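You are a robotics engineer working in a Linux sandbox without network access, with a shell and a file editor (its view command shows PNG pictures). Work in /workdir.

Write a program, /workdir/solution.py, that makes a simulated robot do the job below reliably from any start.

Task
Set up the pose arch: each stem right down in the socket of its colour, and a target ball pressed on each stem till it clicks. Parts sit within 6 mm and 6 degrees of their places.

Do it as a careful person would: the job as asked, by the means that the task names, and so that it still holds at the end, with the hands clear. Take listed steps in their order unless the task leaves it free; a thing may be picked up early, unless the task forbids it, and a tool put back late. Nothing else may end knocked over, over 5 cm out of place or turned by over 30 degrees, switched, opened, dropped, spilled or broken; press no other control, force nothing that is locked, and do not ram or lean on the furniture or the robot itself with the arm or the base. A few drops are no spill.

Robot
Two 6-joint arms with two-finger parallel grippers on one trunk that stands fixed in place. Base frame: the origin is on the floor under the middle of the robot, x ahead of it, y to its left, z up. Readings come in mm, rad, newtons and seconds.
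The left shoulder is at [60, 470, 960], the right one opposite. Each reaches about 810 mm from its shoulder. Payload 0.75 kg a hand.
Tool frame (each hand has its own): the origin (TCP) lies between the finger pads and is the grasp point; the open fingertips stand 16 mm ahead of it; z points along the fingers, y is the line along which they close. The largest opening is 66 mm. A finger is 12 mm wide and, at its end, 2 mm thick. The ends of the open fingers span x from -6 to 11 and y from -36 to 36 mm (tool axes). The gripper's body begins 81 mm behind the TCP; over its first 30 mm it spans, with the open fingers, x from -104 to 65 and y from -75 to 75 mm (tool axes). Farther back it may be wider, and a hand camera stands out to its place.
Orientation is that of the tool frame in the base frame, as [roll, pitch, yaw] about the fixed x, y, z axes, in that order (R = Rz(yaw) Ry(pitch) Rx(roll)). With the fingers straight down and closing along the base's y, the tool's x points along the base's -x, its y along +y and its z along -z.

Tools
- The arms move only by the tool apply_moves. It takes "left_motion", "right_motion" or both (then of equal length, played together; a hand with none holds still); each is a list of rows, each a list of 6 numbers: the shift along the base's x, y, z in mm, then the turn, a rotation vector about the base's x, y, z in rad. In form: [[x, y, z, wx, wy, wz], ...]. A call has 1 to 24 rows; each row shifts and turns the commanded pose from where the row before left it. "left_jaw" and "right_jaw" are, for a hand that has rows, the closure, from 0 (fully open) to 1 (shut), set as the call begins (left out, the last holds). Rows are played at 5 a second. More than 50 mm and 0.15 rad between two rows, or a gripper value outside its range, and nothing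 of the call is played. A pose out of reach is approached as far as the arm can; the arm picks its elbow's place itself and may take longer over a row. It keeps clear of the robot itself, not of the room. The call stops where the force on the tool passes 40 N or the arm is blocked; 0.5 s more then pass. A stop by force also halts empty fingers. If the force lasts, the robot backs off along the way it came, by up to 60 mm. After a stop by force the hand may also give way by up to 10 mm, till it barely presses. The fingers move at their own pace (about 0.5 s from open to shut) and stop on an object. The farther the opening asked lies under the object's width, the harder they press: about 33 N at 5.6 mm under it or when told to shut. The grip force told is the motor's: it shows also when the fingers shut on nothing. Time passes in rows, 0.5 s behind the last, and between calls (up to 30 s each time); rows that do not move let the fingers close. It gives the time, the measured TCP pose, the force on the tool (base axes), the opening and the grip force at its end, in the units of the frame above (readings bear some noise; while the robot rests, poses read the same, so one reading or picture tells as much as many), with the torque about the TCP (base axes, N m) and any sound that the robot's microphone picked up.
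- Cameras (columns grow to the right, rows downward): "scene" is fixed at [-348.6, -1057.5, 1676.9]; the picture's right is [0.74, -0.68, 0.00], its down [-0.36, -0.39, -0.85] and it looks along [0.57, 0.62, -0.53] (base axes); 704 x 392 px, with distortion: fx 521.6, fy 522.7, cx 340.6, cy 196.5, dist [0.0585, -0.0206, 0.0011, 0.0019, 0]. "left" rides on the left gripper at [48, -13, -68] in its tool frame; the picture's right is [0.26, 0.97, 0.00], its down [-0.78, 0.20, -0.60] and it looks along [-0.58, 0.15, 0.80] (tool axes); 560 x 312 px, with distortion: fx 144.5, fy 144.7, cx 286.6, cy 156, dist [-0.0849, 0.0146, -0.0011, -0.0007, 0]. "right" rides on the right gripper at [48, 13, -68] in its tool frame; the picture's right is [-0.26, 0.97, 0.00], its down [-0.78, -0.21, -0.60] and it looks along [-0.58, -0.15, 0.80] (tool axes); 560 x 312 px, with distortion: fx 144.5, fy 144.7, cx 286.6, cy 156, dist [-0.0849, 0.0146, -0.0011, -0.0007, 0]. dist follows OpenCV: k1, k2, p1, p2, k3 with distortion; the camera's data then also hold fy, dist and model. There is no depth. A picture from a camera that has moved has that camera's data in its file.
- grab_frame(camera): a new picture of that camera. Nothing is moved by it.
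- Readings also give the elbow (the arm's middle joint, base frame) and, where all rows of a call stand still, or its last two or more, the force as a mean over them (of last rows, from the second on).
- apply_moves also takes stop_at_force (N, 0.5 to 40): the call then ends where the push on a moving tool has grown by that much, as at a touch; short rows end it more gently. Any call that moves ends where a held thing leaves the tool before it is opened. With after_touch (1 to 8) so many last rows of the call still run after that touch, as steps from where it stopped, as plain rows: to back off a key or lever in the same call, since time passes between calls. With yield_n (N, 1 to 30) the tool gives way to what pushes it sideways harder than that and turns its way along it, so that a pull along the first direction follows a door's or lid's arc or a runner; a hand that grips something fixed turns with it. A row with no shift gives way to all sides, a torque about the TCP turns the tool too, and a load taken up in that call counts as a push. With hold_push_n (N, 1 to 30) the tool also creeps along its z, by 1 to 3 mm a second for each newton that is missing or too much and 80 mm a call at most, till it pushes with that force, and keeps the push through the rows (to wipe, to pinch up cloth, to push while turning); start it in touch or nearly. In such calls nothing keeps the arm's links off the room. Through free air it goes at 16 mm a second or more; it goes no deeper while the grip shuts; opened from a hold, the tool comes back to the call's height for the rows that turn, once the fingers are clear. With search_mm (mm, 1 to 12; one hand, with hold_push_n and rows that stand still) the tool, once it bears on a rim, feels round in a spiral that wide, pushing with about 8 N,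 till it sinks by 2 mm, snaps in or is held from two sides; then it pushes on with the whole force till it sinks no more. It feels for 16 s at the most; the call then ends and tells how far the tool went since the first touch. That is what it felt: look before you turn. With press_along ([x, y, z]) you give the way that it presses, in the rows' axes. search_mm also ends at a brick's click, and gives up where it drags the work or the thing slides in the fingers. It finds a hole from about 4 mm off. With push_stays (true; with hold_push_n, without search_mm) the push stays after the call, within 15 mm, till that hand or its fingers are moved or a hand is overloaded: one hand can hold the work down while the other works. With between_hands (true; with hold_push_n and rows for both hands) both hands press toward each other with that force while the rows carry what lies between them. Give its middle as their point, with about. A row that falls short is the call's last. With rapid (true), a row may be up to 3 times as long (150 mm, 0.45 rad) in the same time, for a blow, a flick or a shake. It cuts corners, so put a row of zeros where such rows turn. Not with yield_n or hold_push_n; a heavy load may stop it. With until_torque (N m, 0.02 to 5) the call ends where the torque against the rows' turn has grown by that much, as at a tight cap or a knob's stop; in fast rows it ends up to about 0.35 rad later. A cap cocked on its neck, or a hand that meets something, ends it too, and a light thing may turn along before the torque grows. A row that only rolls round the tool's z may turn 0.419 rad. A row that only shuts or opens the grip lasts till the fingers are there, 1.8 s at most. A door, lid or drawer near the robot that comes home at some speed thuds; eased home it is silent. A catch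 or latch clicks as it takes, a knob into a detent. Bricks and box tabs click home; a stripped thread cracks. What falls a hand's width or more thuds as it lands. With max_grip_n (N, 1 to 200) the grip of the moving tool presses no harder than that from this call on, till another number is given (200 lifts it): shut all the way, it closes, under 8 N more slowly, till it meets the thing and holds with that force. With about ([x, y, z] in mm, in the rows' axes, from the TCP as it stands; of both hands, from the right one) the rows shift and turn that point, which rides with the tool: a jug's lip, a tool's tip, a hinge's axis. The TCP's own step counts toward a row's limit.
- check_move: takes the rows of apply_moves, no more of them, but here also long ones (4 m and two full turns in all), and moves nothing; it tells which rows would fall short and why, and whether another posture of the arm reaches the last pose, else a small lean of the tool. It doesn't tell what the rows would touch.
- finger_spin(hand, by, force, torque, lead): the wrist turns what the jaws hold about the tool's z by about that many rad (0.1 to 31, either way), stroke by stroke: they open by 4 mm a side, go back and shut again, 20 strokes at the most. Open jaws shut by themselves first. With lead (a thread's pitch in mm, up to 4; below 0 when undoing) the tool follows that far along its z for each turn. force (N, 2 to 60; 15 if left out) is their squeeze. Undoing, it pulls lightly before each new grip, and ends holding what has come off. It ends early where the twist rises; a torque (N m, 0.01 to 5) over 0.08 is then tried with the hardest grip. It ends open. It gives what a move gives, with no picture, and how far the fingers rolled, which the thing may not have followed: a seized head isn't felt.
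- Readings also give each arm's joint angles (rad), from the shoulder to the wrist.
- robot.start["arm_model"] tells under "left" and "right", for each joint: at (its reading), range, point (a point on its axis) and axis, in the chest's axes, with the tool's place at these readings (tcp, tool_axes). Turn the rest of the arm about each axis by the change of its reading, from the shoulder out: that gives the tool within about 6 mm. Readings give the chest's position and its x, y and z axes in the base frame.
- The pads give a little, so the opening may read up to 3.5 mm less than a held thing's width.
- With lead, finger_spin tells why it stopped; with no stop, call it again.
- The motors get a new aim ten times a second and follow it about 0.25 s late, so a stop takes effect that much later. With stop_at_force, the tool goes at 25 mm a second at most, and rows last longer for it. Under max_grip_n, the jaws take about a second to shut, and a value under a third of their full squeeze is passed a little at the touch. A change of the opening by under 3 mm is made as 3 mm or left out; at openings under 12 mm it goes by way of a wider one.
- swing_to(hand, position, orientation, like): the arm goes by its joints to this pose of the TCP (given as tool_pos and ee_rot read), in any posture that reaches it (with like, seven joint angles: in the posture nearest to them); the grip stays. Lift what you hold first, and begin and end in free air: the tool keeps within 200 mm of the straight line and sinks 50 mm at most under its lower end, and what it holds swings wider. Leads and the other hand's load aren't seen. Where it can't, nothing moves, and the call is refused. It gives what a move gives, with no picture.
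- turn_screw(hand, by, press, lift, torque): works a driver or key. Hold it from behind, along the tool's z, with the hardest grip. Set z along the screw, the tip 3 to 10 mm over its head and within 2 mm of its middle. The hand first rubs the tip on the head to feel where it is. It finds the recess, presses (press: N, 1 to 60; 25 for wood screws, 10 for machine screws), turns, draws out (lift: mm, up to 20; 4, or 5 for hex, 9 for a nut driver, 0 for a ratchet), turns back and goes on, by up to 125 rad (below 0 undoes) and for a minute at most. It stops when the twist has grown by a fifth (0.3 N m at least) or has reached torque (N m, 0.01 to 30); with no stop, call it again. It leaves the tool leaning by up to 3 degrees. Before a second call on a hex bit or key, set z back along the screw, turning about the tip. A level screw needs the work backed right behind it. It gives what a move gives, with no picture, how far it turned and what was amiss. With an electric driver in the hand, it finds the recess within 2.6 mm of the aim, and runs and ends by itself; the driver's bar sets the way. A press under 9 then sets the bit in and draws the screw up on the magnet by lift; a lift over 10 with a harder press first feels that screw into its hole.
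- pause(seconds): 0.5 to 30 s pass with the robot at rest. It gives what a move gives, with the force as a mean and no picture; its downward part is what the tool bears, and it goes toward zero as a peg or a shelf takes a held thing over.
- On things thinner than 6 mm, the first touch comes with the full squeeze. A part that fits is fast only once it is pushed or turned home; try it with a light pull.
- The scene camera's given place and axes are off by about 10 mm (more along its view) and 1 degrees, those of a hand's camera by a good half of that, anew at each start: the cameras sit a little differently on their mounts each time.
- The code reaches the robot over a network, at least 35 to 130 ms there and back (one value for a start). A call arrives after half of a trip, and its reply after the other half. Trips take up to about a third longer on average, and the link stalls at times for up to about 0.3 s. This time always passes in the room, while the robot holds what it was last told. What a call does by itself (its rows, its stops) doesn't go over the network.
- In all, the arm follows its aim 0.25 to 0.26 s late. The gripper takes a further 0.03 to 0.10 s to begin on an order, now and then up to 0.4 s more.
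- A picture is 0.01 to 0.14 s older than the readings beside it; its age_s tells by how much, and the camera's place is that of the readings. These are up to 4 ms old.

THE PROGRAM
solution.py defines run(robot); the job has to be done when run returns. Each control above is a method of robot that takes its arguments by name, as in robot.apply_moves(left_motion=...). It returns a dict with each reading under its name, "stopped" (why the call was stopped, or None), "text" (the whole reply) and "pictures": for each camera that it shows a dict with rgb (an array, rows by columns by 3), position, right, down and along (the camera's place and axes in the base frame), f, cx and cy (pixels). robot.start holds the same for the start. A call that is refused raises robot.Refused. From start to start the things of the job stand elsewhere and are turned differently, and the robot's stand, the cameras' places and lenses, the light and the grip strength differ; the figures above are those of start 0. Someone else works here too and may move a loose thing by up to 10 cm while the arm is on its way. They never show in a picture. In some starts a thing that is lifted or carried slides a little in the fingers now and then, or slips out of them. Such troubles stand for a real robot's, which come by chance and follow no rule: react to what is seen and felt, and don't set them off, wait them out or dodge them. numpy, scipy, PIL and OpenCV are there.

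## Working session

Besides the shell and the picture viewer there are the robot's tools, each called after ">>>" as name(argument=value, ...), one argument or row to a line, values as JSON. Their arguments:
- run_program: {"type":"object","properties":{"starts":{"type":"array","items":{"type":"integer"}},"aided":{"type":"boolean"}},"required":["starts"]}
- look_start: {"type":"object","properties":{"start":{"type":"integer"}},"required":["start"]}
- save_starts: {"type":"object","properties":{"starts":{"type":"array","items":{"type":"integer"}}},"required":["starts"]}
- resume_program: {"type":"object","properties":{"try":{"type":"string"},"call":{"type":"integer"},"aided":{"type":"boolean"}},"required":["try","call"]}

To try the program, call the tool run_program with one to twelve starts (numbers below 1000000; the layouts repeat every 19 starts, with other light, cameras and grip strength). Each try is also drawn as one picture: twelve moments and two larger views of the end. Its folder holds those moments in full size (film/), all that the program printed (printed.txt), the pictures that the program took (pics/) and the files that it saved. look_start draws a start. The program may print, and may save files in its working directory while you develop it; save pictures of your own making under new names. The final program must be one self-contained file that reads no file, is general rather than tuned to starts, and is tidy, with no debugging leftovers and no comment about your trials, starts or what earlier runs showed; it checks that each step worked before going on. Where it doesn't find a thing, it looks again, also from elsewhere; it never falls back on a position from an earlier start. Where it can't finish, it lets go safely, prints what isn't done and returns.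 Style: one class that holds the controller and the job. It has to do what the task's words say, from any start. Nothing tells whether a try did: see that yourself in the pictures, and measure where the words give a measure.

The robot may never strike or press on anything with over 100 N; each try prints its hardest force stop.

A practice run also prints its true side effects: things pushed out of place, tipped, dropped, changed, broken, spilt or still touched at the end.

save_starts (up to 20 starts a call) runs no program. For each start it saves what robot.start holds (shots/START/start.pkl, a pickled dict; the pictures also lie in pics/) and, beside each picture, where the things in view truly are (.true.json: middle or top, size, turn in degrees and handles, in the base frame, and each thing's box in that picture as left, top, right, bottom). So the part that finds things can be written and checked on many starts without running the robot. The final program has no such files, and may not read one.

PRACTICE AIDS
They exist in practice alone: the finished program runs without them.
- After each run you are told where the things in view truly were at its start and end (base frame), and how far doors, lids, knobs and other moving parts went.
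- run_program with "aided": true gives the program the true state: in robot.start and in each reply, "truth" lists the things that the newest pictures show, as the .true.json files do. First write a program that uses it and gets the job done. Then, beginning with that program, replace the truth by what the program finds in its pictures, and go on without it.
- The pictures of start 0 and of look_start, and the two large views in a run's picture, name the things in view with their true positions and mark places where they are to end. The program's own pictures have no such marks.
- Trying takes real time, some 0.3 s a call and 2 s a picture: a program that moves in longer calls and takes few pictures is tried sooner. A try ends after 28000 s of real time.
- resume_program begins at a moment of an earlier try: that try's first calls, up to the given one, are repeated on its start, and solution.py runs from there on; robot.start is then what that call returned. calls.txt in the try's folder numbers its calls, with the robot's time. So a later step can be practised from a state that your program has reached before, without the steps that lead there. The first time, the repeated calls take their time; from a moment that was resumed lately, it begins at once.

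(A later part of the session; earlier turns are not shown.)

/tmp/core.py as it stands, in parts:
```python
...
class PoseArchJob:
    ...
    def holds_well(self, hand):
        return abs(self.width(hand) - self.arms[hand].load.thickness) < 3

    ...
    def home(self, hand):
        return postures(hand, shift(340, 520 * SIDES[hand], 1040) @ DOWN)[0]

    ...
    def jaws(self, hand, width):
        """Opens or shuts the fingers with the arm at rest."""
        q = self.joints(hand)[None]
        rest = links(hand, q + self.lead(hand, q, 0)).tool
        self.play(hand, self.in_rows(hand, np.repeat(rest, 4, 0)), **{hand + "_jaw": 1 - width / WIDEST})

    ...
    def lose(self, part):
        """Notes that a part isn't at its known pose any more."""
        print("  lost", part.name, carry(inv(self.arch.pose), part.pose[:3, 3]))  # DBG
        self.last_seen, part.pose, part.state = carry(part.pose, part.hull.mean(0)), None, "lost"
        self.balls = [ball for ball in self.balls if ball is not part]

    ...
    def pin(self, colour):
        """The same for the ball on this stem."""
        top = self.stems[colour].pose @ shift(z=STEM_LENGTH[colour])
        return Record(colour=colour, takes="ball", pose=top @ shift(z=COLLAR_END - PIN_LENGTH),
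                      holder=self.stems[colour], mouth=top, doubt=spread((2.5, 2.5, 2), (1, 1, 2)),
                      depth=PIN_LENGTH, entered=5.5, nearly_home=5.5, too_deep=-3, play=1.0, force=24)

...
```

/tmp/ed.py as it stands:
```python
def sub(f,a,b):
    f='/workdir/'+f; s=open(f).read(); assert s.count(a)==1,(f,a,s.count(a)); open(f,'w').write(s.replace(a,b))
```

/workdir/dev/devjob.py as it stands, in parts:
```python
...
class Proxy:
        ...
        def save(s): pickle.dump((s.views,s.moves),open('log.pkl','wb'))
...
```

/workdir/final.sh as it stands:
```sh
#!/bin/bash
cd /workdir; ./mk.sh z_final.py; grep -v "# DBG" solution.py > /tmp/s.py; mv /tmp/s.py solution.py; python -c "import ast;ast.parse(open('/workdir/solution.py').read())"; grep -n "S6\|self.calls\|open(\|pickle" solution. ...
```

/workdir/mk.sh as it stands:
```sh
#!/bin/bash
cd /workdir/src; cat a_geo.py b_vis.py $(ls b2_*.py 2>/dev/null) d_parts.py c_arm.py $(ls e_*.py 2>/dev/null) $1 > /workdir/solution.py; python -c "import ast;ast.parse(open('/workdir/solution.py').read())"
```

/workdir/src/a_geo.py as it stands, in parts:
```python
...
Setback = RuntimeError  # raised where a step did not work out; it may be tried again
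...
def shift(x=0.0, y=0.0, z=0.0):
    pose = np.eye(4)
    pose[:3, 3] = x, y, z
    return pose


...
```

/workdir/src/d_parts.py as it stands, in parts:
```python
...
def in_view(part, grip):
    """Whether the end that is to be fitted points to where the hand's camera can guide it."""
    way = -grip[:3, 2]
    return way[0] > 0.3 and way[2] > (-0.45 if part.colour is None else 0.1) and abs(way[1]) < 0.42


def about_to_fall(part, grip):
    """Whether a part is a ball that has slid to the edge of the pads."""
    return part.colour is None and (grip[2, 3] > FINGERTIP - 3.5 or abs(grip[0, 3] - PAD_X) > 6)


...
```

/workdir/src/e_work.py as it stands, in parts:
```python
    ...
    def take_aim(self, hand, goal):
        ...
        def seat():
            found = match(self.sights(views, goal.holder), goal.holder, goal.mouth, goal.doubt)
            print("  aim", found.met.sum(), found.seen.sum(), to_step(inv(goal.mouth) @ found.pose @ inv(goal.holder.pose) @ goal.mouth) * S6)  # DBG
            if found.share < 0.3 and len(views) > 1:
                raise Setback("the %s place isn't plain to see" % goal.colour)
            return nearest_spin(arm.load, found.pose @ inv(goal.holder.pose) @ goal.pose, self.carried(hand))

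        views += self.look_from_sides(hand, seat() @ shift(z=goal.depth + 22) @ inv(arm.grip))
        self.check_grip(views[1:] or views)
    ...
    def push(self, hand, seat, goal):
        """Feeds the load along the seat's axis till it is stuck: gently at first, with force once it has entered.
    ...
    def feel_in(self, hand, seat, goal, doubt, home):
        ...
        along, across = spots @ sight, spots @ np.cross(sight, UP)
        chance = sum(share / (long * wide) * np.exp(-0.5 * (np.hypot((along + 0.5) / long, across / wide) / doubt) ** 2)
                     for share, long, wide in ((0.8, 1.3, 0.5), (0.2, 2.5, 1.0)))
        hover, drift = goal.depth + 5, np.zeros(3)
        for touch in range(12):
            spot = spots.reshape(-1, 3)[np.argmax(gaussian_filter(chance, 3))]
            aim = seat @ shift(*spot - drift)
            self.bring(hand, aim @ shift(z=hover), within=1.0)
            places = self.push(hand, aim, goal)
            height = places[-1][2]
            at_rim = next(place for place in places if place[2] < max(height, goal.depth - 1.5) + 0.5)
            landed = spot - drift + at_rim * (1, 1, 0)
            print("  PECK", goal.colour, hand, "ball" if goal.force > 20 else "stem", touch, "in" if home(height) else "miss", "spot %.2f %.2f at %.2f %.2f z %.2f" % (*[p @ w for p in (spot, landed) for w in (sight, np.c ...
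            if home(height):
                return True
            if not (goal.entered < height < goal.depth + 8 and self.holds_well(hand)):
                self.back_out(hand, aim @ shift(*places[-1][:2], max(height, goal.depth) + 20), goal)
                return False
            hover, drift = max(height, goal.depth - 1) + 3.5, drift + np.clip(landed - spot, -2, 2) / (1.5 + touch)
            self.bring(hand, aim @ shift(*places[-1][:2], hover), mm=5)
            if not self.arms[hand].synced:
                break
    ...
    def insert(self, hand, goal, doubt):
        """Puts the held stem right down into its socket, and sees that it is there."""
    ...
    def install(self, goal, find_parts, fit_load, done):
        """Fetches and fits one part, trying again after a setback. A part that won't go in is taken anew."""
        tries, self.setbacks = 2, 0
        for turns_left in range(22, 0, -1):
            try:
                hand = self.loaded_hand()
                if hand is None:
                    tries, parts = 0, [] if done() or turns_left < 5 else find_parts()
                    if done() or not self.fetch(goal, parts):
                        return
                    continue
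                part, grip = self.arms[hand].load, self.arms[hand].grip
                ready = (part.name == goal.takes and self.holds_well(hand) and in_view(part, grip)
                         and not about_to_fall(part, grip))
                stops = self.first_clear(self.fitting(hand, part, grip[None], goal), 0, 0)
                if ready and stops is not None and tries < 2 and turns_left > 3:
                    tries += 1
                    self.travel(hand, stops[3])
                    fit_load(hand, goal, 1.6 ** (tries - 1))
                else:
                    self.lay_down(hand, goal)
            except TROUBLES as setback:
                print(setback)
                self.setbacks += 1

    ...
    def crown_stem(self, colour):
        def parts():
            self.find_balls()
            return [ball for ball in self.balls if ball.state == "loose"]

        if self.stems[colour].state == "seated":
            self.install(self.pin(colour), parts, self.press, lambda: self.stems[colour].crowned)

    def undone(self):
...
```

```bash
cd /workdir && rm -rf /tmp/src_bak9 && cp -r src /tmp/src_bak9 && cat > /tmp/e71.py <<'EOF'
import sys; sys.path.insert(0,'/tmp')
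from ed import sub
sub('src/e_work.py','''            if found.share < 0.3 and len(views) > 1:
                raise Setback("the %s place isn't plain to see" % goal.colour)
''','''            if found.share < 0.3 and len(views) > 1:
                if goal.holder is not self.arch:
                    self.lose(goal.holder)
                raise Setback("the %s place isn't plain to see" % goal.colour)
''')
sub('src/e_work.py','''            places = self.push(hand, aim, goal)
            height = places[-1][2]
''','''            places = self.push(hand, aim, goal)
            if goal.too_deep < places[-1][2] < goal.nearly_home and not home(places[-1][2]) and self.holds_well(hand):
                self.jaws(hand, 0)  # It binds, so push once more, against the way that it has strayed.
                places += self.push(hand, aim @ shift(*-0.5 * places[-1][:2]), goal)
            height = places[-1][2]
''')
sub('src/e_work.py','''                ready = (part.name == goal.takes and self.holds_well(hand) and in_view(part, grip)
                         and not about_to_fall(part, grip))
''','''                ready = (part.name == goal.takes and self.holds_well(hand) and in_view(part, grip)
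                         and not about_to_fall(part, grip) and not done())
''')
sub('src/e_work.py','''        if self.stems[colour].state == "seated":
            self.install(self.pin(colour), parts, self.press, lambda: self.stems[colour].crowned)
''','''        def done():
            return self.stems[colour].crowned or self.stems[colour].state != "seated"

        if not done():
            self.install(self.pin(colour), parts, self.press, done)
''')
EOF
python /tmp/e71.py && grep -n "^def shift" -A6 src/a_geo.py && sed -n 1,80p src/d_parts.py
```

```text
60:def shift(x=0.0, y=0.0, z=0.0):
61-    pose = np.eye(4)
62-    pose[:3, 3] = x, y, z
63-    return pose
64-
65-
66-def turn(axis, degrees):

# ------------------------------------------------------------------------ parts and grips

def grip_at(slant, depth, height=0.0, skew=0.0):
    """A part's pose in the tool: its lower end points toward the camera's side, slant degrees off the fingers."""
    return shift(PAD_X, 0, depth) @ turn("y", 180 + slant) @ turn("x", skew) @ shift(z=-height)


def new_stem(colour, crowned=False):
    """A stem, bare or with its ball on.

    Like a ball it has a list of grips. Those of quality 0 only serve to lay it where it can be taken better;
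    those below 0 are for a stem that has fallen awkwardly.
    """
    length, solids = STEM_LENGTH[colour], stem_solids(colour)
    grips = [(grip_at(slant, depth, min(length - 22, 66)), 0.3 - 0.003 * abs(slant - 55) - 0.005 * (depth - 6))
             for slant in ((65, 75) if crowned else (35, 45, 57, 65, 75)) for depth in (6, 13)]
    grips += [(grip_at(slant, 13, height), 0) for slant in (60, 90, 120) for height in (22, length / 2 - 4)]
    grips += [(grip_at(slant, 13, height, skew), -3 - 0.01 * abs(skew)) for slant in (40, 60, 90, 120, 140)
              for height in (12, length / 2 - 4, length - 22) for skew in (0, -25, 25, -45, 45)]
    spine = np.linspace((0, 0, 0), (0, 0, length), 12)
    hull, lying = (spine[:, None] + box(STEM_WIDTH, STEM_WIDTH, (0,))).reshape(-1, 3), turn("y", -90)
    if crowned:
        top = shift(z=length + COLLAR_END - PIN_LENGTH)
        solids = solids[:1] + [solid(carry(top, body.corners), body.look) for body in ball_solids()]
        hull, lying = np.vstack([hull, carry(top, sphere(BALL_RADIUS, 40))]), shift(z=3) @ turn("y", -86)
    return Record(name=colour + " stem", colour=colour, crowned=crowned, solids=solids, pose=None, state="racked",
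                  spine=spine, hull=hull, spins=turn("z", np.arange(0, 360, 90)), thickness=11.2, opening=32.0,
                  grips=np.array([grip for grip, _ in grips]), quality=np.array([quality for _, quality in grips]),
                  lying=shift(z=STEM_WIDTH / 2) @ lying @ shift(z=-length / 2))


def new_ball(centre):
    grips = [(grip_at(slant, depth, 0, skew), 0.3 - 0.003 * abs(slant - 70) - 0.008 * abs(skew) - 0.02 * (depth - 6.5))
             for slant in (38, 50, 62, 75, 88, 100) for depth, skew in ((6.5, 0), (9, 0), (9, -15), (9, 15))]
    grips += [(grip_at(slant, 9, 0, skew), 0) for slant in (-100, -75, -50, 20, 125) for skew in (0, -15, 15)]
    grips += [(grip_at(slant, 9, 0, skew), 0) for slant in (-75, 75) for skew in (-32, 32)]
    return Record(name="ball", colour=None, solids=ball_solids(), pose=shift(*centre), state="glimpsed", evidence=0.0,
                  hull=np.vstack([sphere(BALL_RADIUS, 40), cylinder(COLLAR_RADIUS, -COLLAR_END, -16)[::3]]),
                  spins=turn("z", np.arange(0, 360, 15)), thickness=26.5, opening=42.0,
                  grips=np.array([grip for grip, _ in grips]), quality=np.array([quality for _, quality in grips]),
                  lying=shift(z=BALL_RADIUS) @ turn("y", -BALL_TILT))


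def among(thing, things):
    return any(thing is other for other in things)


def in_view(part, grip):
    """Whether the end that is to be fitted points to where the hand's camera can guide it."""
    way = -grip[:3, 2]
    return way[0] > 0.3 and way[2] > (-0.45 if part.colour is None else 0.1) and abs(way[1]) < 0.42


def about_to_fall(part, grip):
    """Whether a part is a ball that has slid to the edge of the pads."""
    return part.colour is None and (grip[2, 3] > FINGERTIP - 3.5 or abs(grip[0, 3] - PAD_X) > 6)


def way_out(part):
    """The way to lift a part: along its axis if it stands in something, else straight up."""
    return part.pose[:3, 2] if part.pose[2, 2] > 0.7 else UP


def nearest_spin(part, pose, like):
    """Of the poses that a part's symmetry makes equal to this one, the one that is turned most like another."""
    local = inv(pose) @ like
    degrees = np.degrees(np.arctan2(local[1, 0] - local[0, 1], local[0, 0] + local[1, 1]))
    return pose @ turn("z", degrees if part.colour is None else 90 * round(degrees / 90))


def centred(part, grip):
    """The grip once the closing pads have centred the part between them, and squared it if it is a stem."""
    if part.colour is not None:
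        face = grip[:3, :2].T[np.argmax(np.abs(grip[1, :2]))]
        pads, across = shift(PAD_X, 0, 9), np.array([0, np.sign(face[1]), 0])
        squaring = from_step(np.r_[0, 0, 0, unit(np.cross(face, across)) * np.radians(angle(face, across))])
        grip = pads @ squaring @ inv(pads) @ grip
    return shift(y=-grip[1, 3]) @ grip
```

```bash
cd /workdir && cat > /tmp/e72.py <<'EOF'
import sys; sys.path.insert(0,'/tmp')
from ed import sub
sub('src/e_work.py','''                places += self.push(hand, aim @ shift(*-0.5 * places[-1][:2]), goal)
''','''                aim = aim @ shift(*-places[-1][:2] / 2)
                places = self.push(hand, aim, goal)
''')
EOF
python /tmp/e72.py && ./mk.sh z_dev.py && grep -v "# DBG" solution.py | awk 'length>120' | head; cat src/z_dev.py src/z_final.py
```

```text
    if not t.startswith((' ','take','lay','plate','leaflet','t','left','right')) or t.startswith('the') or t.startswith('things'): builtins.print(*a)
        builtins.print('pecks',[int(l.split()[4]) for l in L if 'PECK' in l and ' in ' in l],'misses',sum('PECK' in l and ' miss ' in l for l in L),'takes',sum(l.startswith('take') for l in L),'slid',sum('SLID' in l for l in L))

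import sys,pickle,time,builtins; sys.path.insert(0,'/workdir/dev')
import devjob
S6=np.array([1,1,1,57.3,57.3,57.3])
_log=open('log.txt','w',buffering=1)
_last=[None]
def print(*a):
    if str(a)==_last[0]: return
    _last[0]=str(a)
    builtins.print(*a,file=_log)
    t=str(a[0])
    if not t.startswith((' ','take','lay','plate','leaflet','t','left','right')) or t.startswith('the') or t.startswith('things'): builtins.print(*a)
devjob.print=print
def run(robot):
    J=devjob.wrap(PoseArchJob,globals())(robot)
    try: J.run()
    finally:
        J.save()
        L=open('log.txt').read().split('\n')
        builtins.print('pecks',[int(l.split()[4]) for l in L if 'PECK' in l and ' in ' in l],'misses',sum('PECK' in l and ' miss ' in l for l in L),'takes',sum(l.startswith('take') for l in L),'slid',sum('SLID' in l for l in L))


def run(robot):
    PoseArchJob(robot).run()
```

>>> run_program(
  starts=[5034,381,2005,6000,6001,6002,6003,6004],
)

```text
start 5034: the program ran to its end; ended at 1007 s after 734 calls; force stops 0; side effects: none; picture: runs/041_start5034/film.png
truly, at the start (base frame, mm): red stem middle [370.0, 275.0, 788.0], turned -90.0 degrees; yellow stem middle [370.0, 410.0, 798.0], turned -90.0 degrees; green stem middle [370.0, 230.0, 808.0], turned -90.0 degrees; blue stem middle [370.0, 320.0, 798.0], turned -90.0 degrees; purple stem middle [370.0, 365.0, 788.0], turned -90.0 degrees; target ball middle [295.0, -119.0, 753.0], turned 59.0 degrees; target ball middle [390.0, -171.0, 758.0], turned 5.0 degrees; target ball middle [581.0, -251.0, 753.0], turned -40.0 degrees; target ball middle [331.0, -318.0, 753.0], turned 37.0 degrees; target ball middle [292.0, -322.0, 753.0], turned 139.0 degrees
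truly, at the end (base frame, mm): red stem middle [510.0, 181.0, 799.0], turned 90.0 degrees; yellow stem middle [492.0, 112.0, 842.0], turned -90.0 degrees; green stem middle [510.0, 30.0, 868.0], turned -180.0 degrees; blue stem middle [492.0, -52.0, 842.0], turned -6.0 degrees; purple stem middle [510.0, -121.0, 799.0], turned 0.0 degrees; target ball middle [471.0, -72.0, 897.0], turned -174.0 degrees; target ball middle [510.0, 30.0, 940.0], turned -162.0 degrees; target ball middle [471.0, 132.0, 897.0], turned -133.0 degrees; target ball middle [511.0, -153.0, 840.0], turned -3.0 degrees; target ball middle [511.0, 213.0, 840.0], turned -116.0 degrees
the ball lies otherwise than planned for
The pose arch is set up.
pecks [0, 0, 0, 0, 0, 0, 2, 1, 2, 0] misses 5 takes 14 slid 1

start 381: the program ran to its end; ended at 920 s after 668 calls; force stops 0; side effects: none; picture: runs/041_start381/film.png
truly, at the start (base frame, mm): red stem middle [370.0, 125.0, 788.0], turned -90.0 degrees; yellow stem middle [370.0, 260.0, 798.0], turned -90.0 degrees; green stem middle [370.0, 80.0, 808.0], turned -90.0 degrees; blue stem middle [370.0, 170.0, 798.0], turned -90.0 degrees; purple stem middle [370.0, 215.0, 788.0], turned -90.0 degrees; target ball middle [393.0, -146.0, 753.0], turned -114.0 degrees; target ball middle [418.0, -273.0, 753.0], turned 33.0 degrees; target ball middle [500.0, -433.0, 753.0], turned 110.0 degrees; target ball middle [435.0, -415.0, 753.0], turned -36.0 degrees; target ball middle [304.0, -364.0, 753.0], turned 152.0 degrees; leaflet middle [739.0, -161.0, 873.0], turned -96.0 degrees
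truly, at the end (base frame, mm): red stem middle [511.0, 31.0, 799.0], turned -90.0 degrees; yellow stem middle [492.0, -38.0, 842.0], turned -90.0 degrees; green stem middle [510.0, -120.0, 868.0], turned -90.0 degrees; blue stem middle [492.0, -202.0, 842.0], turned 174.0 degrees; purple stem middle [510.0, -271.0, 799.0], turned -90.0 degrees; target ball middle [510.0, -120.0, 940.0], turned 174.0 degrees; target ball middle [471.0, -222.0, 897.0], turned -67.0 degrees; target ball middle [511.0, -303.0, 840.0], turned -177.0 degrees; target ball middle [512.0, 63.0, 840.0], turned -175.0 degrees; target ball middle [471.0, -18.0, 897.0], turned -144.0 degrees
the ball has slid on the way
the ball lies otherwise than planned for
The pose arch is set up.
pecks [0, 0, 0, 2, 0, 0, 0, 1, 0, 0] misses 3 takes 13 slid 1

start 2005: the program ran to its end; ended at 1228 s after 877 calls; force stops 0; side effects: none; picture: runs/041_start2005/film.png
truly, at the start (base frame, mm): red stem middle [420.0, 275.0, 788.0], turned -90.0 degrees; yellow stem middle [420.0, 410.0, 798.0], turned -90.0 degrees; green stem middle [420.0, 230.0, 808.0], turned -90.0 degrees; blue stem middle [420.0, 320.0, 798.0], turned -90.0 degrees; purple stem middle [420.0, 365.0, 788.0], turned -90.0 degrees; target ball middle [487.0, -104.0, 755.0], turned -130.0 degrees; target ball middle [517.0, -226.0, 752.0], turned -85.0 degrees; target ball middle [524.0, -184.0, 752.0], turned 51.0 degrees; target ball middle [601.0, -338.0, 753.0], turned 124.0 degrees; target ball middle [548.0, -435.0, 753.0], turned 164.0 degrees
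truly, at the end (base frame, mm): red stem middle [560.0, 181.0, 799.0], turned 90.0 degrees; yellow stem middle [542.0, 112.0, 842.0], turned -90.0 degrees; green stem middle [560.0, 30.0, 868.0], turned -90.0 degrees; blue stem middle [542.0, -52.0, 842.0], turned -6.0 degrees; purple stem middle [560.0, -121.0, 799.0], turned 0.0 degrees; target ball middle [560.0, 30.0, 940.0], turned 126.0 degrees; target ball middle [521.0, -72.0, 897.0], turned -137.0 degrees; target ball middle [521.0, 131.0, 897.0], turned -167.0 degrees; target ball middle [560.0, -153.0, 840.0], turned -152.0 degrees; target ball middle [561.0, 213.0, 840.0], turned 149.0 degrees
the ball has slid on the way
the ball has slid on the way
The pose arch is set up.
pecks [0, 0, 0, 1, 0, 0, 0, 0, 7, 6] misses 14 takes 15 slid 5

start 6000: the program ran to its end; ended at 977 s after 696 calls; force stops 0; side effects: none; picture: runs/041_start6000/film.png
truly, at the start (base frame, mm): red stem middle [420.0, 175.0, 788.0], turned -90.0 degrees; yellow stem middle [420.0, 310.0, 798.0], turned -90.0 degrees; green stem middle [420.0, 130.0, 808.0], turned -90.0 degrees; blue stem middle [420.0, 220.0, 798.0], turned -90.0 degrees; purple stem middle [420.0, 265.0, 788.0], turned -90.0 degrees; target ball middle [399.0, -173.0, 753.0], turned -102.0 degrees; target ball middle [326.0, -271.0, 753.0], turned -127.0 degrees; target ball middle [554.0, -304.0, 753.0], turned -82.0 degrees; target ball middle [620.0, -301.0, 753.0], turned -47.0 degrees; target ball middle [366.0, -389.0, 753.0], turned 180.0 degrees
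truly, at the end (base frame, mm): red stem middle [560.0, 81.0, 799.0], turned 90.0 degrees; yellow stem middle [542.0, 12.0, 842.0], turned -90.0 degrees; green stem middle [560.0, -70.0, 868.0], turned -90.0 degrees; blue stem middle [542.0, -152.0, 842.0], turned -6.0 degrees; purple stem middle [561.0, -221.0, 799.0], turned 1.0 degrees; target ball middle [560.0, -70.0, 940.0], turned -171.0 degrees; target ball middle [561.0, 113.0, 840.0], turned 179.0 degrees; target ball middle [521.0, -172.0, 897.0], turned 143.0 degrees; target ball middle [521.0, 32.0, 897.0], turned -134.0 degrees
The pose arch is set up.
pecks [0, 0, 0, 0, 0, 0, 0, 1, 0, 0] misses 1 takes 13 slid 2

start 6001: the program ran to its end; ended at 1002 s after 738 calls; force stops 0; side effects: none; picture: runs/041_start6001/film.png
truly, at the start (base frame, mm): red stem middle [370.0, 275.0, 788.0], turned -90.0 degrees; yellow stem middle [370.0, 410.0, 798.0], turned -90.0 degrees; green stem middle [370.0, 230.0, 808.0], turned -90.0 degrees; blue stem middle [370.0, 320.0, 798.0], turned -90.0 degrees; purple stem middle [370.0, 365.0, 788.0], turned -90.0 degrees; target ball middle [336.0, -14.0, 753.0], turned 132.0 degrees; target ball middle [355.0, -174.0, 759.0], turned 65.0 degrees; target ball middle [304.0, -236.0, 753.0], turned 8.0 degrees; target ball middle [506.0, -286.0, 753.0], turned -160.0 degrees; target ball middle [470.0, -229.0, 753.0], turned 20.0 degrees
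truly, at the end (base frame, mm): red stem middle [511.0, 181.0, 799.0], turned 90.0 degrees; yellow stem middle [492.0, 112.0, 842.0], turned -91.0 degrees; green stem middle [510.0, 30.0, 868.0], turned 180.0 degrees; blue stem middle [492.0, -52.0, 842.0], turned -6.0 degrees; purple stem middle [510.0, -121.0, 799.0], turned 0.0 degrees; target ball middle [510.0, 30.0, 940.0], turned -171.0 degrees; target ball middle [471.0, -72.0, 897.0], turned 165.0 degrees; target ball middle [511.0, 213.0, 840.0], turned -179.0 degrees; target ball middle [471.0, 132.0, 897.0], turned -144.0 degrees
The pose arch is set up.
pecks [0, 0, 0, 0, 0, 0, 0, 0, 11, 0] misses 11 takes 13 slid 0

start 6002: the program ran to its end; ended at 1062 s after 734 calls; force stops 0; side effects: none; picture: runs/041_start6002/film.png
truly, at the start (base frame, mm): red stem middle [470.0, 225.0, 788.0], turned -90.0 degrees; yellow stem middle [470.0, 360.0, 798.0], turned -90.0 degrees; green stem middle [470.0, 180.0, 808.0], turned -90.0 degrees; blue stem middle [470.0, 270.0, 798.0], turned -90.0 degrees; purple stem middle [470.0, 315.0, 788.0], turned -90.0 degrees; target ball middle [474.0, -68.0, 753.0], turned -136.0 degrees; target ball middle [589.0, -287.0, 753.0], turned -119.0 degrees; target ball middle [409.0, -330.0, 753.0], turned -14.0 degrees; target ball middle [406.0, -395.0, 753.0], turned 10.0 degrees; target ball middle [597.0, -381.0, 753.0], turned 44.0 degrees
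truly, at the end (base frame, mm): red stem middle [610.0, 131.0, 799.0], turned 90.0 degrees; yellow stem middle [592.0, 62.0, 842.0], turned 6.0 degrees; green stem middle [610.0, -20.0, 868.0], turned -90.0 degrees; blue stem middle [592.0, -102.0, 842.0], turned -6.0 degrees; purple stem middle [610.0, -171.0, 799.0], turned 0.0 degrees; target ball middle [610.0, -20.0, 940.0], turned -167.0 degrees; target ball middle [571.0, -121.0, 897.0], turned 158.0 degrees; target ball middle [571.0, 82.0, 897.0], turned -147.0 degrees; target ball middle [611.0, 163.0, 840.0], turned 151.0 degrees; target ball middle [611.0, -203.0, 840.0], turned -156.0 degrees
The pose arch is set up.
pecks [0, 0, 0, 0, 0, 0, 0, 2, 1, 0] misses 3 takes 14 slid 2

start 6003: the program ran to its end; ended at 940 s after 688 calls; force stops 0; side effects: none; picture: runs/041_start6003/film.png
truly, at the start (base frame, mm): red stem middle [370.0, 275.0, 788.0], turned -90.0 degrees; yellow stem middle [370.0, 410.0, 798.0], turned -90.0 degrees; green stem middle [370.0, 230.0, 808.0], turned -90.0 degrees; blue stem middle [370.0, 320.0, 798.0], turned -90.0 degrees; purple stem middle [370.0, 365.0, 788.0], turned -90.0 degrees; target ball middle [295.0, -119.0, 753.0], turned 59.0 degrees; target ball middle [390.0, -171.0, 758.0], turned 5.0 degrees; target ball middle [581.0, -251.0, 753.0], turned -40.0 degrees; target ball middle [331.0, -318.0, 753.0], turned 37.0 degrees; target ball middle [292.0, -322.0, 753.0], turned 139.0 degrees
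truly, at the end (base frame, mm): red stem middle [510.0, 181.0, 799.0], turned 90.0 degrees; yellow stem middle [492.0, 112.0, 842.0], turned -91.0 degrees; green stem middle [510.0, 30.0, 868.0], turned 180.0 degrees; blue stem middle [492.0, -52.0, 842.0], turned -6.0 degrees; purple stem middle [510.0, -121.0, 799.0], turned 0.0 degrees; target ball middle [471.0, -72.0, 897.0], turned 157.0 degrees; target ball middle [510.0, 30.0, 940.0], turned -178.0 degrees; target ball middle [471.0, 132.0, 897.0], turned -130.0 degrees; target ball middle [511.0, 213.0, 840.0], turned -7.0 degrees; target ball middle [509.0, -153.0, 840.0], turned -86.0 degrees
the ball lies otherwise than planned for
The pose arch is set up.
pecks [0, 0, 0, 0, 0, 0, 0, 1, 0, 3] misses 4 takes 14 slid 4

start 6004: the program ran to its end; ended at 975 s after 689 calls; force stops 0; side effects: none; picture: runs/041_start6004/film.png
truly, at the start (base frame, mm): red stem middle [420.0, 225.0, 788.0], turned -90.0 degrees; yellow stem middle [420.0, 360.0, 798.0], turned -90.0 degrees; green stem middle [420.0, 180.0, 808.0], turned -90.0 degrees; blue stem middle [420.0, 270.0, 798.0], turned -90.0 degrees; purple stem middle [420.0, 315.0, 788.0], turned -90.0 degrees; target ball middle [425.0, -65.0, 753.0], turned 165.0 degrees; target ball middle [524.0, -237.0, 752.0], turned -175.0 degrees; target ball middle [536.0, -266.0, 753.0], turned 131.0 degrees; target ball middle [595.0, -310.0, 753.0], turned 128.0 degrees; target ball middle [612.0, -479.0, 753.0], turned 84.0 degrees
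truly, at the end (base frame, mm): red stem middle [561.0, 131.0, 799.0], turned 90.0 degrees; yellow stem middle [542.0, 62.0, 842.0], turned -90.0 degrees; green stem middle [560.0, -20.0, 868.0], turned -90.0 degrees; blue stem middle [542.0, -102.0, 842.0], turned -6.0 degrees; purple stem middle [560.0, -171.0, 799.0], turned 0.0 degrees; target ball middle [560.0, -20.0, 940.0], turned -180.0 degrees; target ball middle [521.0, -122.0, 897.0], turned 129.0 degrees; target ball middle [522.0, 82.0, 897.0], turned 109.0 degrees; target ball middle [560.0, -203.0, 840.0], turned 176.0 degrees; target ball middle [562.0, 163.0, 840.0], turned 173.0 degrees
The pose arch is set up.
pecks [1, 0, 0, 0, 0, 0, 0, 0, 1, 1] misses 3 takes 13 slid 0
```

View /workdir/runs/041_start6000/film.png

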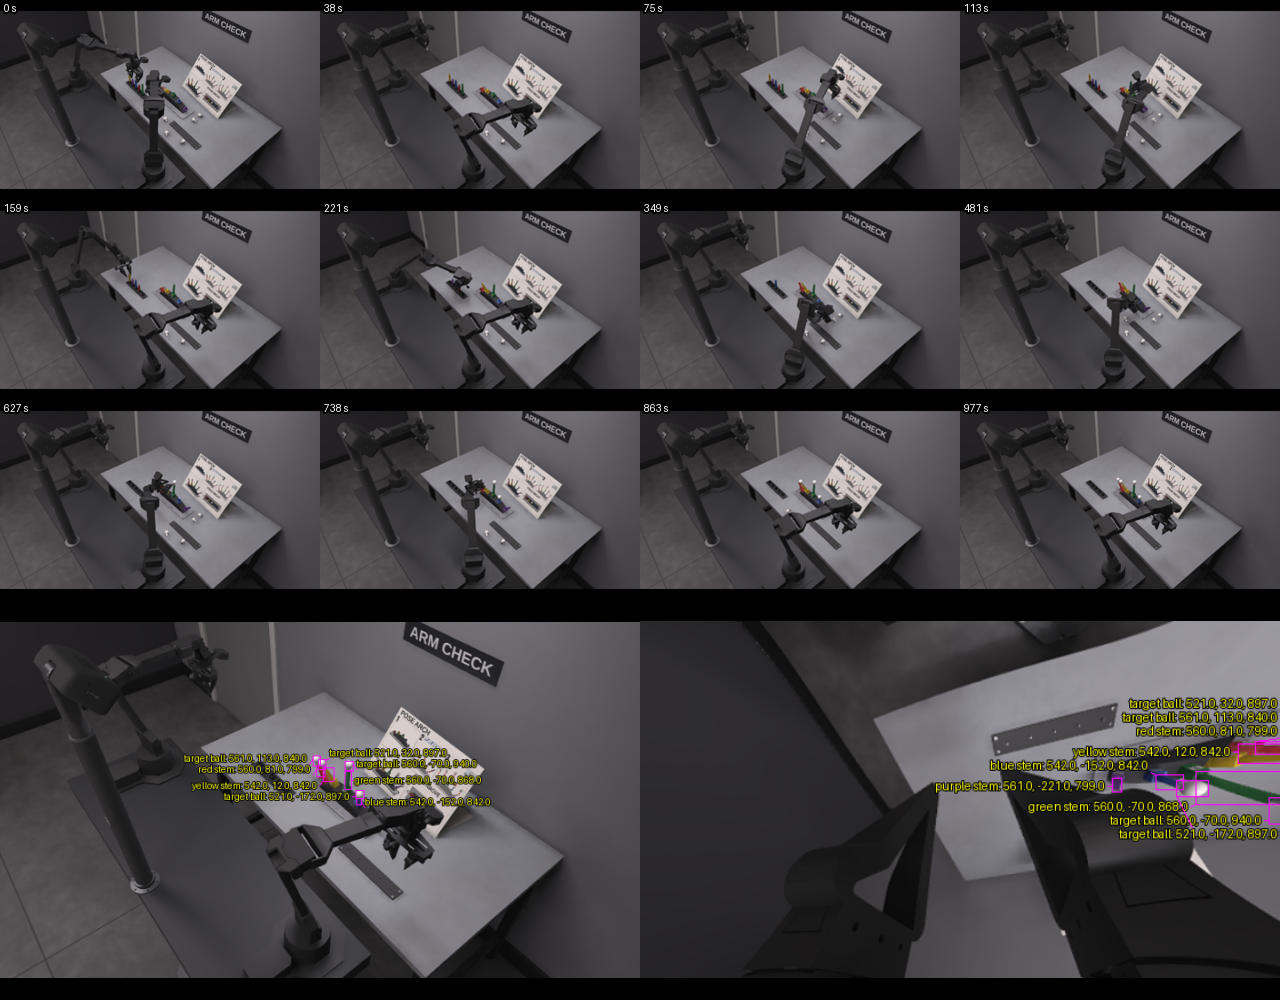

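```bash
cd /workdir && ls runs/041_start6001 runs/041_start6001/film; ls runs/041_start6001/pics | tail -8; grep -c . runs/041_start6001/calls.txt
```

```text
runs/041_start6001:
calls.txt
film
film.png
log.pkl
log.txt
pics
printed.txt
solution.py

runs/041_start6001/film:
00_0s.png
01_43s.png
02_81s.png
03_120s.png
04_170s.png
05_240s.png
06_332s.png
07_456s.png
08_627s.png
09_736s.png
10_860s.png
11_1002s.png
776_left.json
776_left.png
783_right.json
783_right.png
786_right.json
786_right.png
789_right.json
789_right.png
738
```

```bash
cd /workdir && cat > /tmp/last.py <<'EOF'
import sys,glob,os
from PIL import Image, ImageDraw
runs=sys.argv[1:]
W=Image.new('RGB',(560*2,312*((len(runs)+1)//2)))
for k,r in enumerate(runs):
    f=sorted(glob.glob('runs/%s/pics/*.png'%r),key=lambda p:int(os.path.basename(p).split('_')[0]))[-1]
    im=Image.open(f).convert('RGB'); ImageDraw.Draw(im).text((4,4),r+' '+os.path.basename(f),fill='yellow')
    W.paste(im,(560*(k%2),312*(k//2)))
W.save('v/a.png')
EOF
python /tmp/last.py 041_start6000 041_start6001 040_start5028 040_start5031 040_start5032
```

```text
(no output)
```

View /workdir/v/a.png

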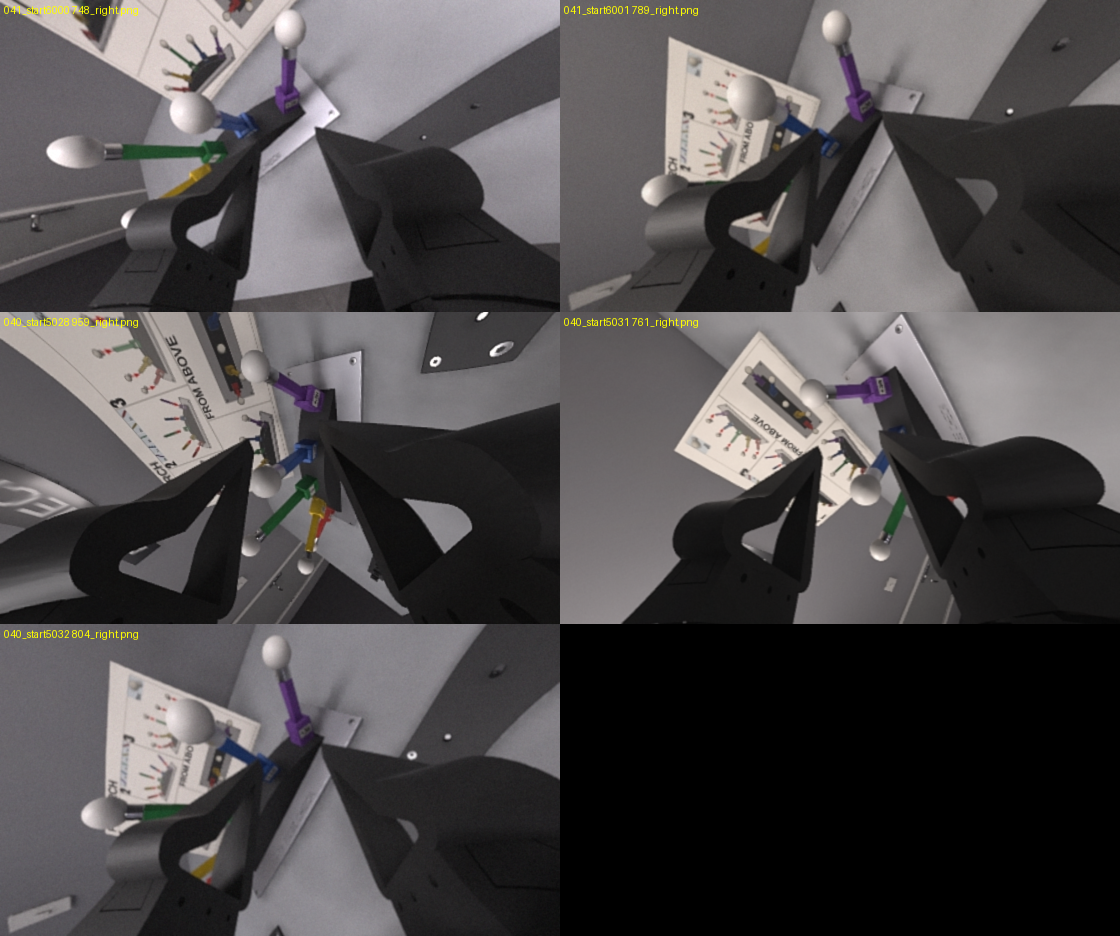

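```bash
cd /workdir && ./final.sh && awk 'length>120' solution.py | wc -l && grep -v "# DBG" src/a_geo.py
```

```text
1798 solution.py
0
0
"""Sets up the pose arch: five stems into their sockets, then a target ball onto each stem.

Everything is found by fitting the known shapes of the parts to the pictures of the hand
cameras. The same pictures calibrate the arms. A part that no single hand can both fetch and
fit is laid on the table in between and taken up again.

Lengths are in mm. A pose is a 4 x 4 matrix; a step is a shift and a rotation vector.
"""
from contextlib import suppress
from itertools import product
from types import SimpleNamespace as Record

import cv2
import numpy as np
from numpy.linalg import inv, norm
from scipy.ndimage import gaussian_filter, gaussian_filter1d, maximum_filter
from scipy.optimize import least_squares
from scipy.spatial import ConvexHull, cKDTree
from scipy.spatial.transform import Rotation

# The robot.
SIDES = {"left": 1, "right": -1}
SHOULDER = np.array([60.0, 470.0, 960.0])
UPPER_ARM, ELBOW_BEND, FOREARM, HAND = 305.94, 0.1974, 300.0, 199.8
JOINT_MIN = np.array([-3.054, -1.815, 0.035, -3.054, -1.833, -3.054])
JOINT_MAX = np.array([3.054, 1.222, 3.107, 3.054, 2.199, 3.054])
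JOINT_SAG = np.array([0, 3.1, 3.1, 12.0, 8.0, 0]) * 1e-3  # rad for each N m of weight
JOINT_PLAY = np.array([5.0, 6.5, 8.0, 2.5, 3.0, 2.5]) * 1e-3  # rad, lost to friction
JOINT_PLAY_LOADED = np.array([0, 1.0, 0, 0, 0, 0]) * 1e-3  # and this for each N m
JOINT_STIFFNESS = np.array([43, 265, 227, 65, 140, 25])  # N m for each rad
JOINT_LEAD = 0.11  # rad; with a command much farther ahead, the arm counts as blocked
JOINT_LEVER = np.array([550, 550, 400, 150, 200, 60])  # mm at the tool for each rad
WIDEST = 66.0
FINGERTIP = 15.25
PAD_X = 3.0
# Where the left hand first looks from, and the right one mirrored: x, y, z, and tilt and yaw in degrees.
STATIONS = (((330, 330, 1020, 15, 15), (360, 170, 1030, 25, -25), (360, 20, 1020, 15, -55)),
            ((380, 60, 1040, 25, -30), (400, 250, 1030, 20, -45), (360, 400, 1020, 20, -15)),
            ((280, 280, 1000, 10, 0), (290, 120, 1020, 20, 10), (300, -40, 1040, 20, -30)))

# The parts.
TABLE, TABLE_FRONT = 740.0, 270.0  # its height, and how far it reaches in front of the arch
HUES = {"red": 0, "yellow": 47, "green": 137, "blue": 216, "purple": 280}
STEM_LENGTH = {"green": 124, "red": 84, "blue": 104, "purple": 84, "yellow": 104}  # in rack order
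SOCKET_TILT = {"red": (-36, 0), "yellow": (-18, -18), "green": (0, 0), "blue": (18, -18), "purple": (36, 0)}
STEM_WIDTH, PIN_LENGTH, PIN_RADIUS, SOCKET_DEPTH = 11.9, 9.3, 3.0, 28.5
STEM_LEAN = 1.3  # degrees that it sags in a slanting socket
BALL_RADIUS, COLLAR_RADIUS, COLLAR_START, COLLAR_END = 14.0, 8.0, 11.6, 24.0
BALL_TILT = 75.0  # degrees off upright, when it lies on sphere and collar
PLATE_TOP = np.array([(-24, -132, 6), (24, -132, 6), (24, 132, 6), (-24, 132, 6)], float)  # of the balls' peg plate
LEAFLET_FACE = np.array([(0, -210, 0), (135, -210, 265), (135, 210, 265), (0, 210, 0)], float)
LEAFLET_SPACE = np.array([(x, y, z) for x, z in ((-10, 0), (210, 0), (130, 275), (210, 275)) for y in (-220.0, 220.0)])

Setback = RuntimeError  # raised where a step did not work out; it may be tried again
TROUBLES = (Setback, ValueError)  # the latter comes from a fit that has nothing to go by


# ---------------------------------------------------------------------------------- poses

def shift(x=0.0, y=0.0, z=0.0):
    pose = np.eye(4)
    pose[:3, 3] = x, y, z
    return pose


def turn(axis, degrees):
    i, j = {"x": (1, 2), "y": (2, 0), "z": (0, 1)}[axis]
    cos, sin = np.cos(np.radians(degrees)), np.sin(np.radians(degrees))
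    poses = np.tile(np.eye(4), np.shape(degrees) + (1, 1))
    poses[..., i, i], poses[..., i, j], poses[..., j, i], poses[..., j, j] = cos, -sin, sin, cos
    return poses


def from_step(steps):
    steps = np.asarray(steps, float)
    poses = np.zeros(steps.shape[:-1] + (4, 4))
    poses[..., :3, :3] = Rotation.from_rotvec(steps[..., 3:]).as_matrix()
    poses[..., :3, 3], poses[..., 3, 3] = steps[..., :3], 1
    return poses


def to_step(poses):
    return np.concatenate([poses[..., :3, 3], Rotation.from_matrix(poses[..., :3, :3]).as_rotvec()], -1)


def carry(pose, points):
    return np.asarray(points, float) @ np.swapaxes(pose[..., :3, :3], -1, -2) + (
        pose[:3, 3] if pose.ndim == 2 else pose[..., None, :3, 3])


def unit(vectors):
    return vectors / (norm(vectors, axis=-1, keepdims=True) + 1e-12)


def angle(a, b):
    return np.degrees(np.arccos(np.clip(np.sum(unit(a) * unit(b), -1), -1, 1)))


def pointing(place, axis):
    """A pose at a place whose z goes along an axis."""
    return from_step(np.r_[place, unit(np.cross(UP, axis) + (1e-9, 0, 0)) * np.radians(angle(UP, axis))])


def spread(mm, degrees):
    """The uncertainty of a pose, as a step."""
    return np.r_[np.broadcast_to(mm, 3), np.radians(np.broadcast_to(degrees, 3))]


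DOWN, UP = turn("y", 180), np.array([0.0, 0.0, 1.0])


# ----------------------------------------------------------------------------- kinematics

def links(hand, q):
    """The arm at joint angles q: its joints' places and axes, and the pose of the tool."""
    a, bend = np.degrees(np.moveaxis(q, -1, 0)), np.degrees(ELBOW_BEND)
    base = shift(*SHOULDER * (1, SIDES[hand], 1)) @ turn("z", a[0])
    elbow = base @ turn("y", a[1] + bend) @ shift(z=UPPER_ARM)
    wrist = elbow @ turn("y", a[2] - bend) @ shift(z=FOREARM) @ turn("z", a[3])
    tool = wrist @ turn("y", a[4]) @ turn("z", a[5]) @ shift(z=HAND)
    joints = ((base, 2), (base, 1), (elbow, 1), (wrist, 2), (wrist, 1), (tool, 2))
    return Record(tool=tool, points=np.stack([frame[..., :3, 3] for frame, _ in joints], -2),
                  axes=np.stack([frame[..., :3, axis] for frame, axis in joints], -2))


def postures(hand, poses):
    """The two sets of joint angles (wrist bent either way) for each pose; NaN if out of reach."""
    wrist = poses[..., :3, 3] - HAND * poses[..., :3, 2] - SHOULDER * (1, SIDES[hand], 1)
    span = norm(wrist, axis=-1)
    swing = np.arctan2(wrist[..., 1], wrist[..., 0])
    with np.errstate(invalid="ignore"):
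        bend = np.arccos((span ** 2 - UPPER_ARM ** 2 - FOREARM ** 2) / (2 * UPPER_ARM * FOREARM))
    lean = np.arccos(wrist[..., 2] / span) - np.arctan2(FOREARM * np.sin(bend), UPPER_ARM + FOREARM * np.cos(bend))
    cs, ss, cp, sp = np.cos(swing), np.sin(swing), np.cos(lean + bend), np.sin(lean + bend)
    forearm = np.stack([cs * cp, ss * cp, -sp, -ss, cs, 0 * cs, cs * sp, ss * sp, cp], -1)
    m = forearm.reshape(span.shape + (3, 3)) @ poses[..., :3, :3]
    return np.stack([np.stack([swing, lean - ELBOW_BEND, bend + ELBOW_BEND,
                               np.arctan2(way * m[..., 1, 2], way * m[..., 0, 2]),
                               way * np.arccos(np.clip(m[..., 2, 2], -1, 1)),
                               np.arctan2(way * m[..., 2, 1], -way * m[..., 2, 0])], -1) for way in (1, -1)], -2)


def nearest_posture(hand, pose, near):
    both = postures(hand, pose)
    return both[np.argmin(np.abs(both - near).sum(1))]


def ease(q):
    """How far (rad) a posture is from the joint limits, the stretched arm and the straight wrist."""
    limits = np.minimum(q - JOINT_MIN, JOINT_MAX - q).min(-1) - 0.04
    return np.nan_to_num(np.minimum(limits, np.minimum(q[..., 2] - 0.45, np.abs(q[..., 4]) - 0.2)), nan=-1)


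def weight(hand, q):
    """The torque (N m) of the arm's own weight on each joint, for each of several postures."""
    arm = links(hand, q)
    masses = ((0.8, arm.points[:, 1:3].mean(1, keepdims=True), 1), (0.75, arm.points[:, 2:4].mean(1, keepdims=True), 2),
              (0.8, carry(arm.tool, [[-8, 0, -115]]), 5))
    return sum(kg * 9.81e-3 * (np.cross(centre - arm.points, [0, 0, -1]) * arm.axes).sum(2) * (np.arange(6) <= last)
               for kg, centre, last in masses)


# --------------------------------------------------------------------------------- shapes

def lattice(xs, ys, zs):
    """The points of a grid, indexed by x, y and z."""
    return np.stack(np.meshgrid(xs, ys, zs, indexing="ij"), -1).astype(float)


def box(x, y, z):
    """The corners of a box; each argument is a (from, to) pair or a centred size."""
    return np.array(list(product(*[(-s / 2, s / 2) if np.isscalar(s) else s for s in (x, y, z)])), float)


def cylinder(radius, low, high):
    around = np.arange(24) * np.pi / 12
    return np.array([(radius * np.cos(a), radius * np.sin(a), z) for a in around for z in (low, high)])


def sphere(radius, count):
    z, around = (np.arange(count) + 0.5) * 2 / count - 1, np.arange(count) * np.pi * (3 - 5 ** 0.5)
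    return radius * np.c_[np.sqrt(1 - z * z) * np.cos(around), np.sqrt(1 - z * z) * np.sin(around), z]


WAYS = sphere(1, 1500)


def solid(corners, look=None):
    """A convex body. Its look is a colour, 'dark', 'plain', or None if its edges are not to be used."""
    hull = ConvexHull(corners)
    face, corner = np.nonzero(hull.neighbors > np.arange(len(hull.neighbors))[:, None])
    normals = np.stack([hull.equations[face, :3], hull.equations[hull.neighbors[face, corner], :3]], 1)
    ends = corners[np.stack([hull.simplices[face, (corner + k) % 3] for k in (1, 2)], 1)]
    real = normals.prod(1).sum(1) < 0.99999
    centre = corners.mean(0)
    return Record(look=look, corners=corners, ends=ends[real], normals=normals[real], centre=centre,
                  radius=norm(corners - centre, axis=1).max(), planes=np.unique(hull.equations.round(5), axis=0))


def socket_mouth(colour):
    """The pose of a socket's mouth on the arch, whose origin is on the table under its middle."""
    across, lean = SOCKET_TILT[colour]
    return shift(z=-148.2) @ turn("x", across) @ shift(z=210) @ turn("y", lean) @ shift(z=31.5)


def arch_solids():
    arc = np.linspace(-1, 1, 33) * np.arccos(158 / 209.9)
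    body = np.array([(x, 209.9 * np.sin(a), 209.9 * np.cos(a) - 148.7) for x in (-25.9, 25.9) for a in arc])
    return [solid(box(118.5, 347.8, (0, 9.4)), "plain"), solid(body, "plain")] + [
        solid(carry(socket_mouth(colour), box(24.4, 24.4, (-44, 0))), colour) for colour in HUES]


def rack_cup(colour):
    """The pose of a stem's foot in the rack."""
    return shift(0, 45 * (list(STEM_LENGTH).index(colour) - 2), 6)


def rack_solids():
    return [solid(box(49.4, 249.4, (0, 6)), "plain")] + [
        solid(carry(rack_cup(colour), box(21.5, 21.5, (0, 19.8))), "plain") for colour in HUES]


def stem_solids(colour):
    """A stem has its origin in its foot and its z toward the pin."""
    shoulder = STEM_LENGTH[colour] - PIN_LENGTH
    return [solid(box(STEM_WIDTH, STEM_WIDTH, (0, shoulder)), colour),
            solid(cylinder(PIN_RADIUS, shoulder - 1, STEM_LENGTH[colour]), "plain")]


def ball_solids():
    """A ball has its origin in the sphere's middle and its collar toward -z."""
    return [solid(sphere(BALL_RADIUS, 400), "plain"),
            solid(cylinder(COLLAR_RADIUS, -COLLAR_END, -COLLAR_START), "plain")]


def finger_section(z, width, side, margin=0.0):
    """The corners of a finger's cross-section at z, in the tool's frame."""
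    levels = (-81, -30, FINGERTIP)
    x_low, x_high, inner, outer = (np.interp(z, levels, values) for values in (
        (-24, -17.6, -1.7), (24, 17.4, 8.25), (4.4, 4.4, 0), (44, 21.5, 1.9)))
    return box((x_low - margin, x_high + margin), side * (width / 2 + np.array([inner - margin, outer + margin])), (z,))


def finger_solids(width):
    """The fingers' front parts, whose shape is exact, and a generous hull of the rest."""
    return [solid(np.vstack([finger_section(z, width, side, margin) for z, margin in sections]), look)
            for side in (1, -1)
            for sections, look in ((((FINGERTIP, 0), (-24, 0)), "dark"), (((-21, 1), (-45, 5), (-81, 5)), None))]


def hand_points(width):
    """Points on the hand, each with the room that it needs."""
    fingers = np.vstack([finger_section(z, width, side) for side in (1, -1) for z in np.linspace(FINGERTIP, -81, 14)])
    body = np.array(list(product(np.linspace(-35, 35, 5), np.linspace(-75, 75, 9), (-81, -111))) +
                    list(product(np.linspace(-104, 65, 11), (-28, 0, 28), (-81, -110, -140))) +
                    list(product((40, 62), (-30, -10, 10, 30), (-62,))), float)
    points = np.vstack([fingers, body])
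    return points, np.interp(points[:, 2], (-81, 5, FINGERTIP), (8, 1, 0))


def distances(points, body, reach):
    """How far points lie outside a solid; right where this is under reach, else too little."""
    far = norm(points - body.centre, axis=1) - body.radius
    close = far < reach
    if len(body.planes) < 100 and close.any():
        far[close] = (points[close] @ body.planes[:, :3].T + body.planes[:, 3]).max(1)
    return far
```

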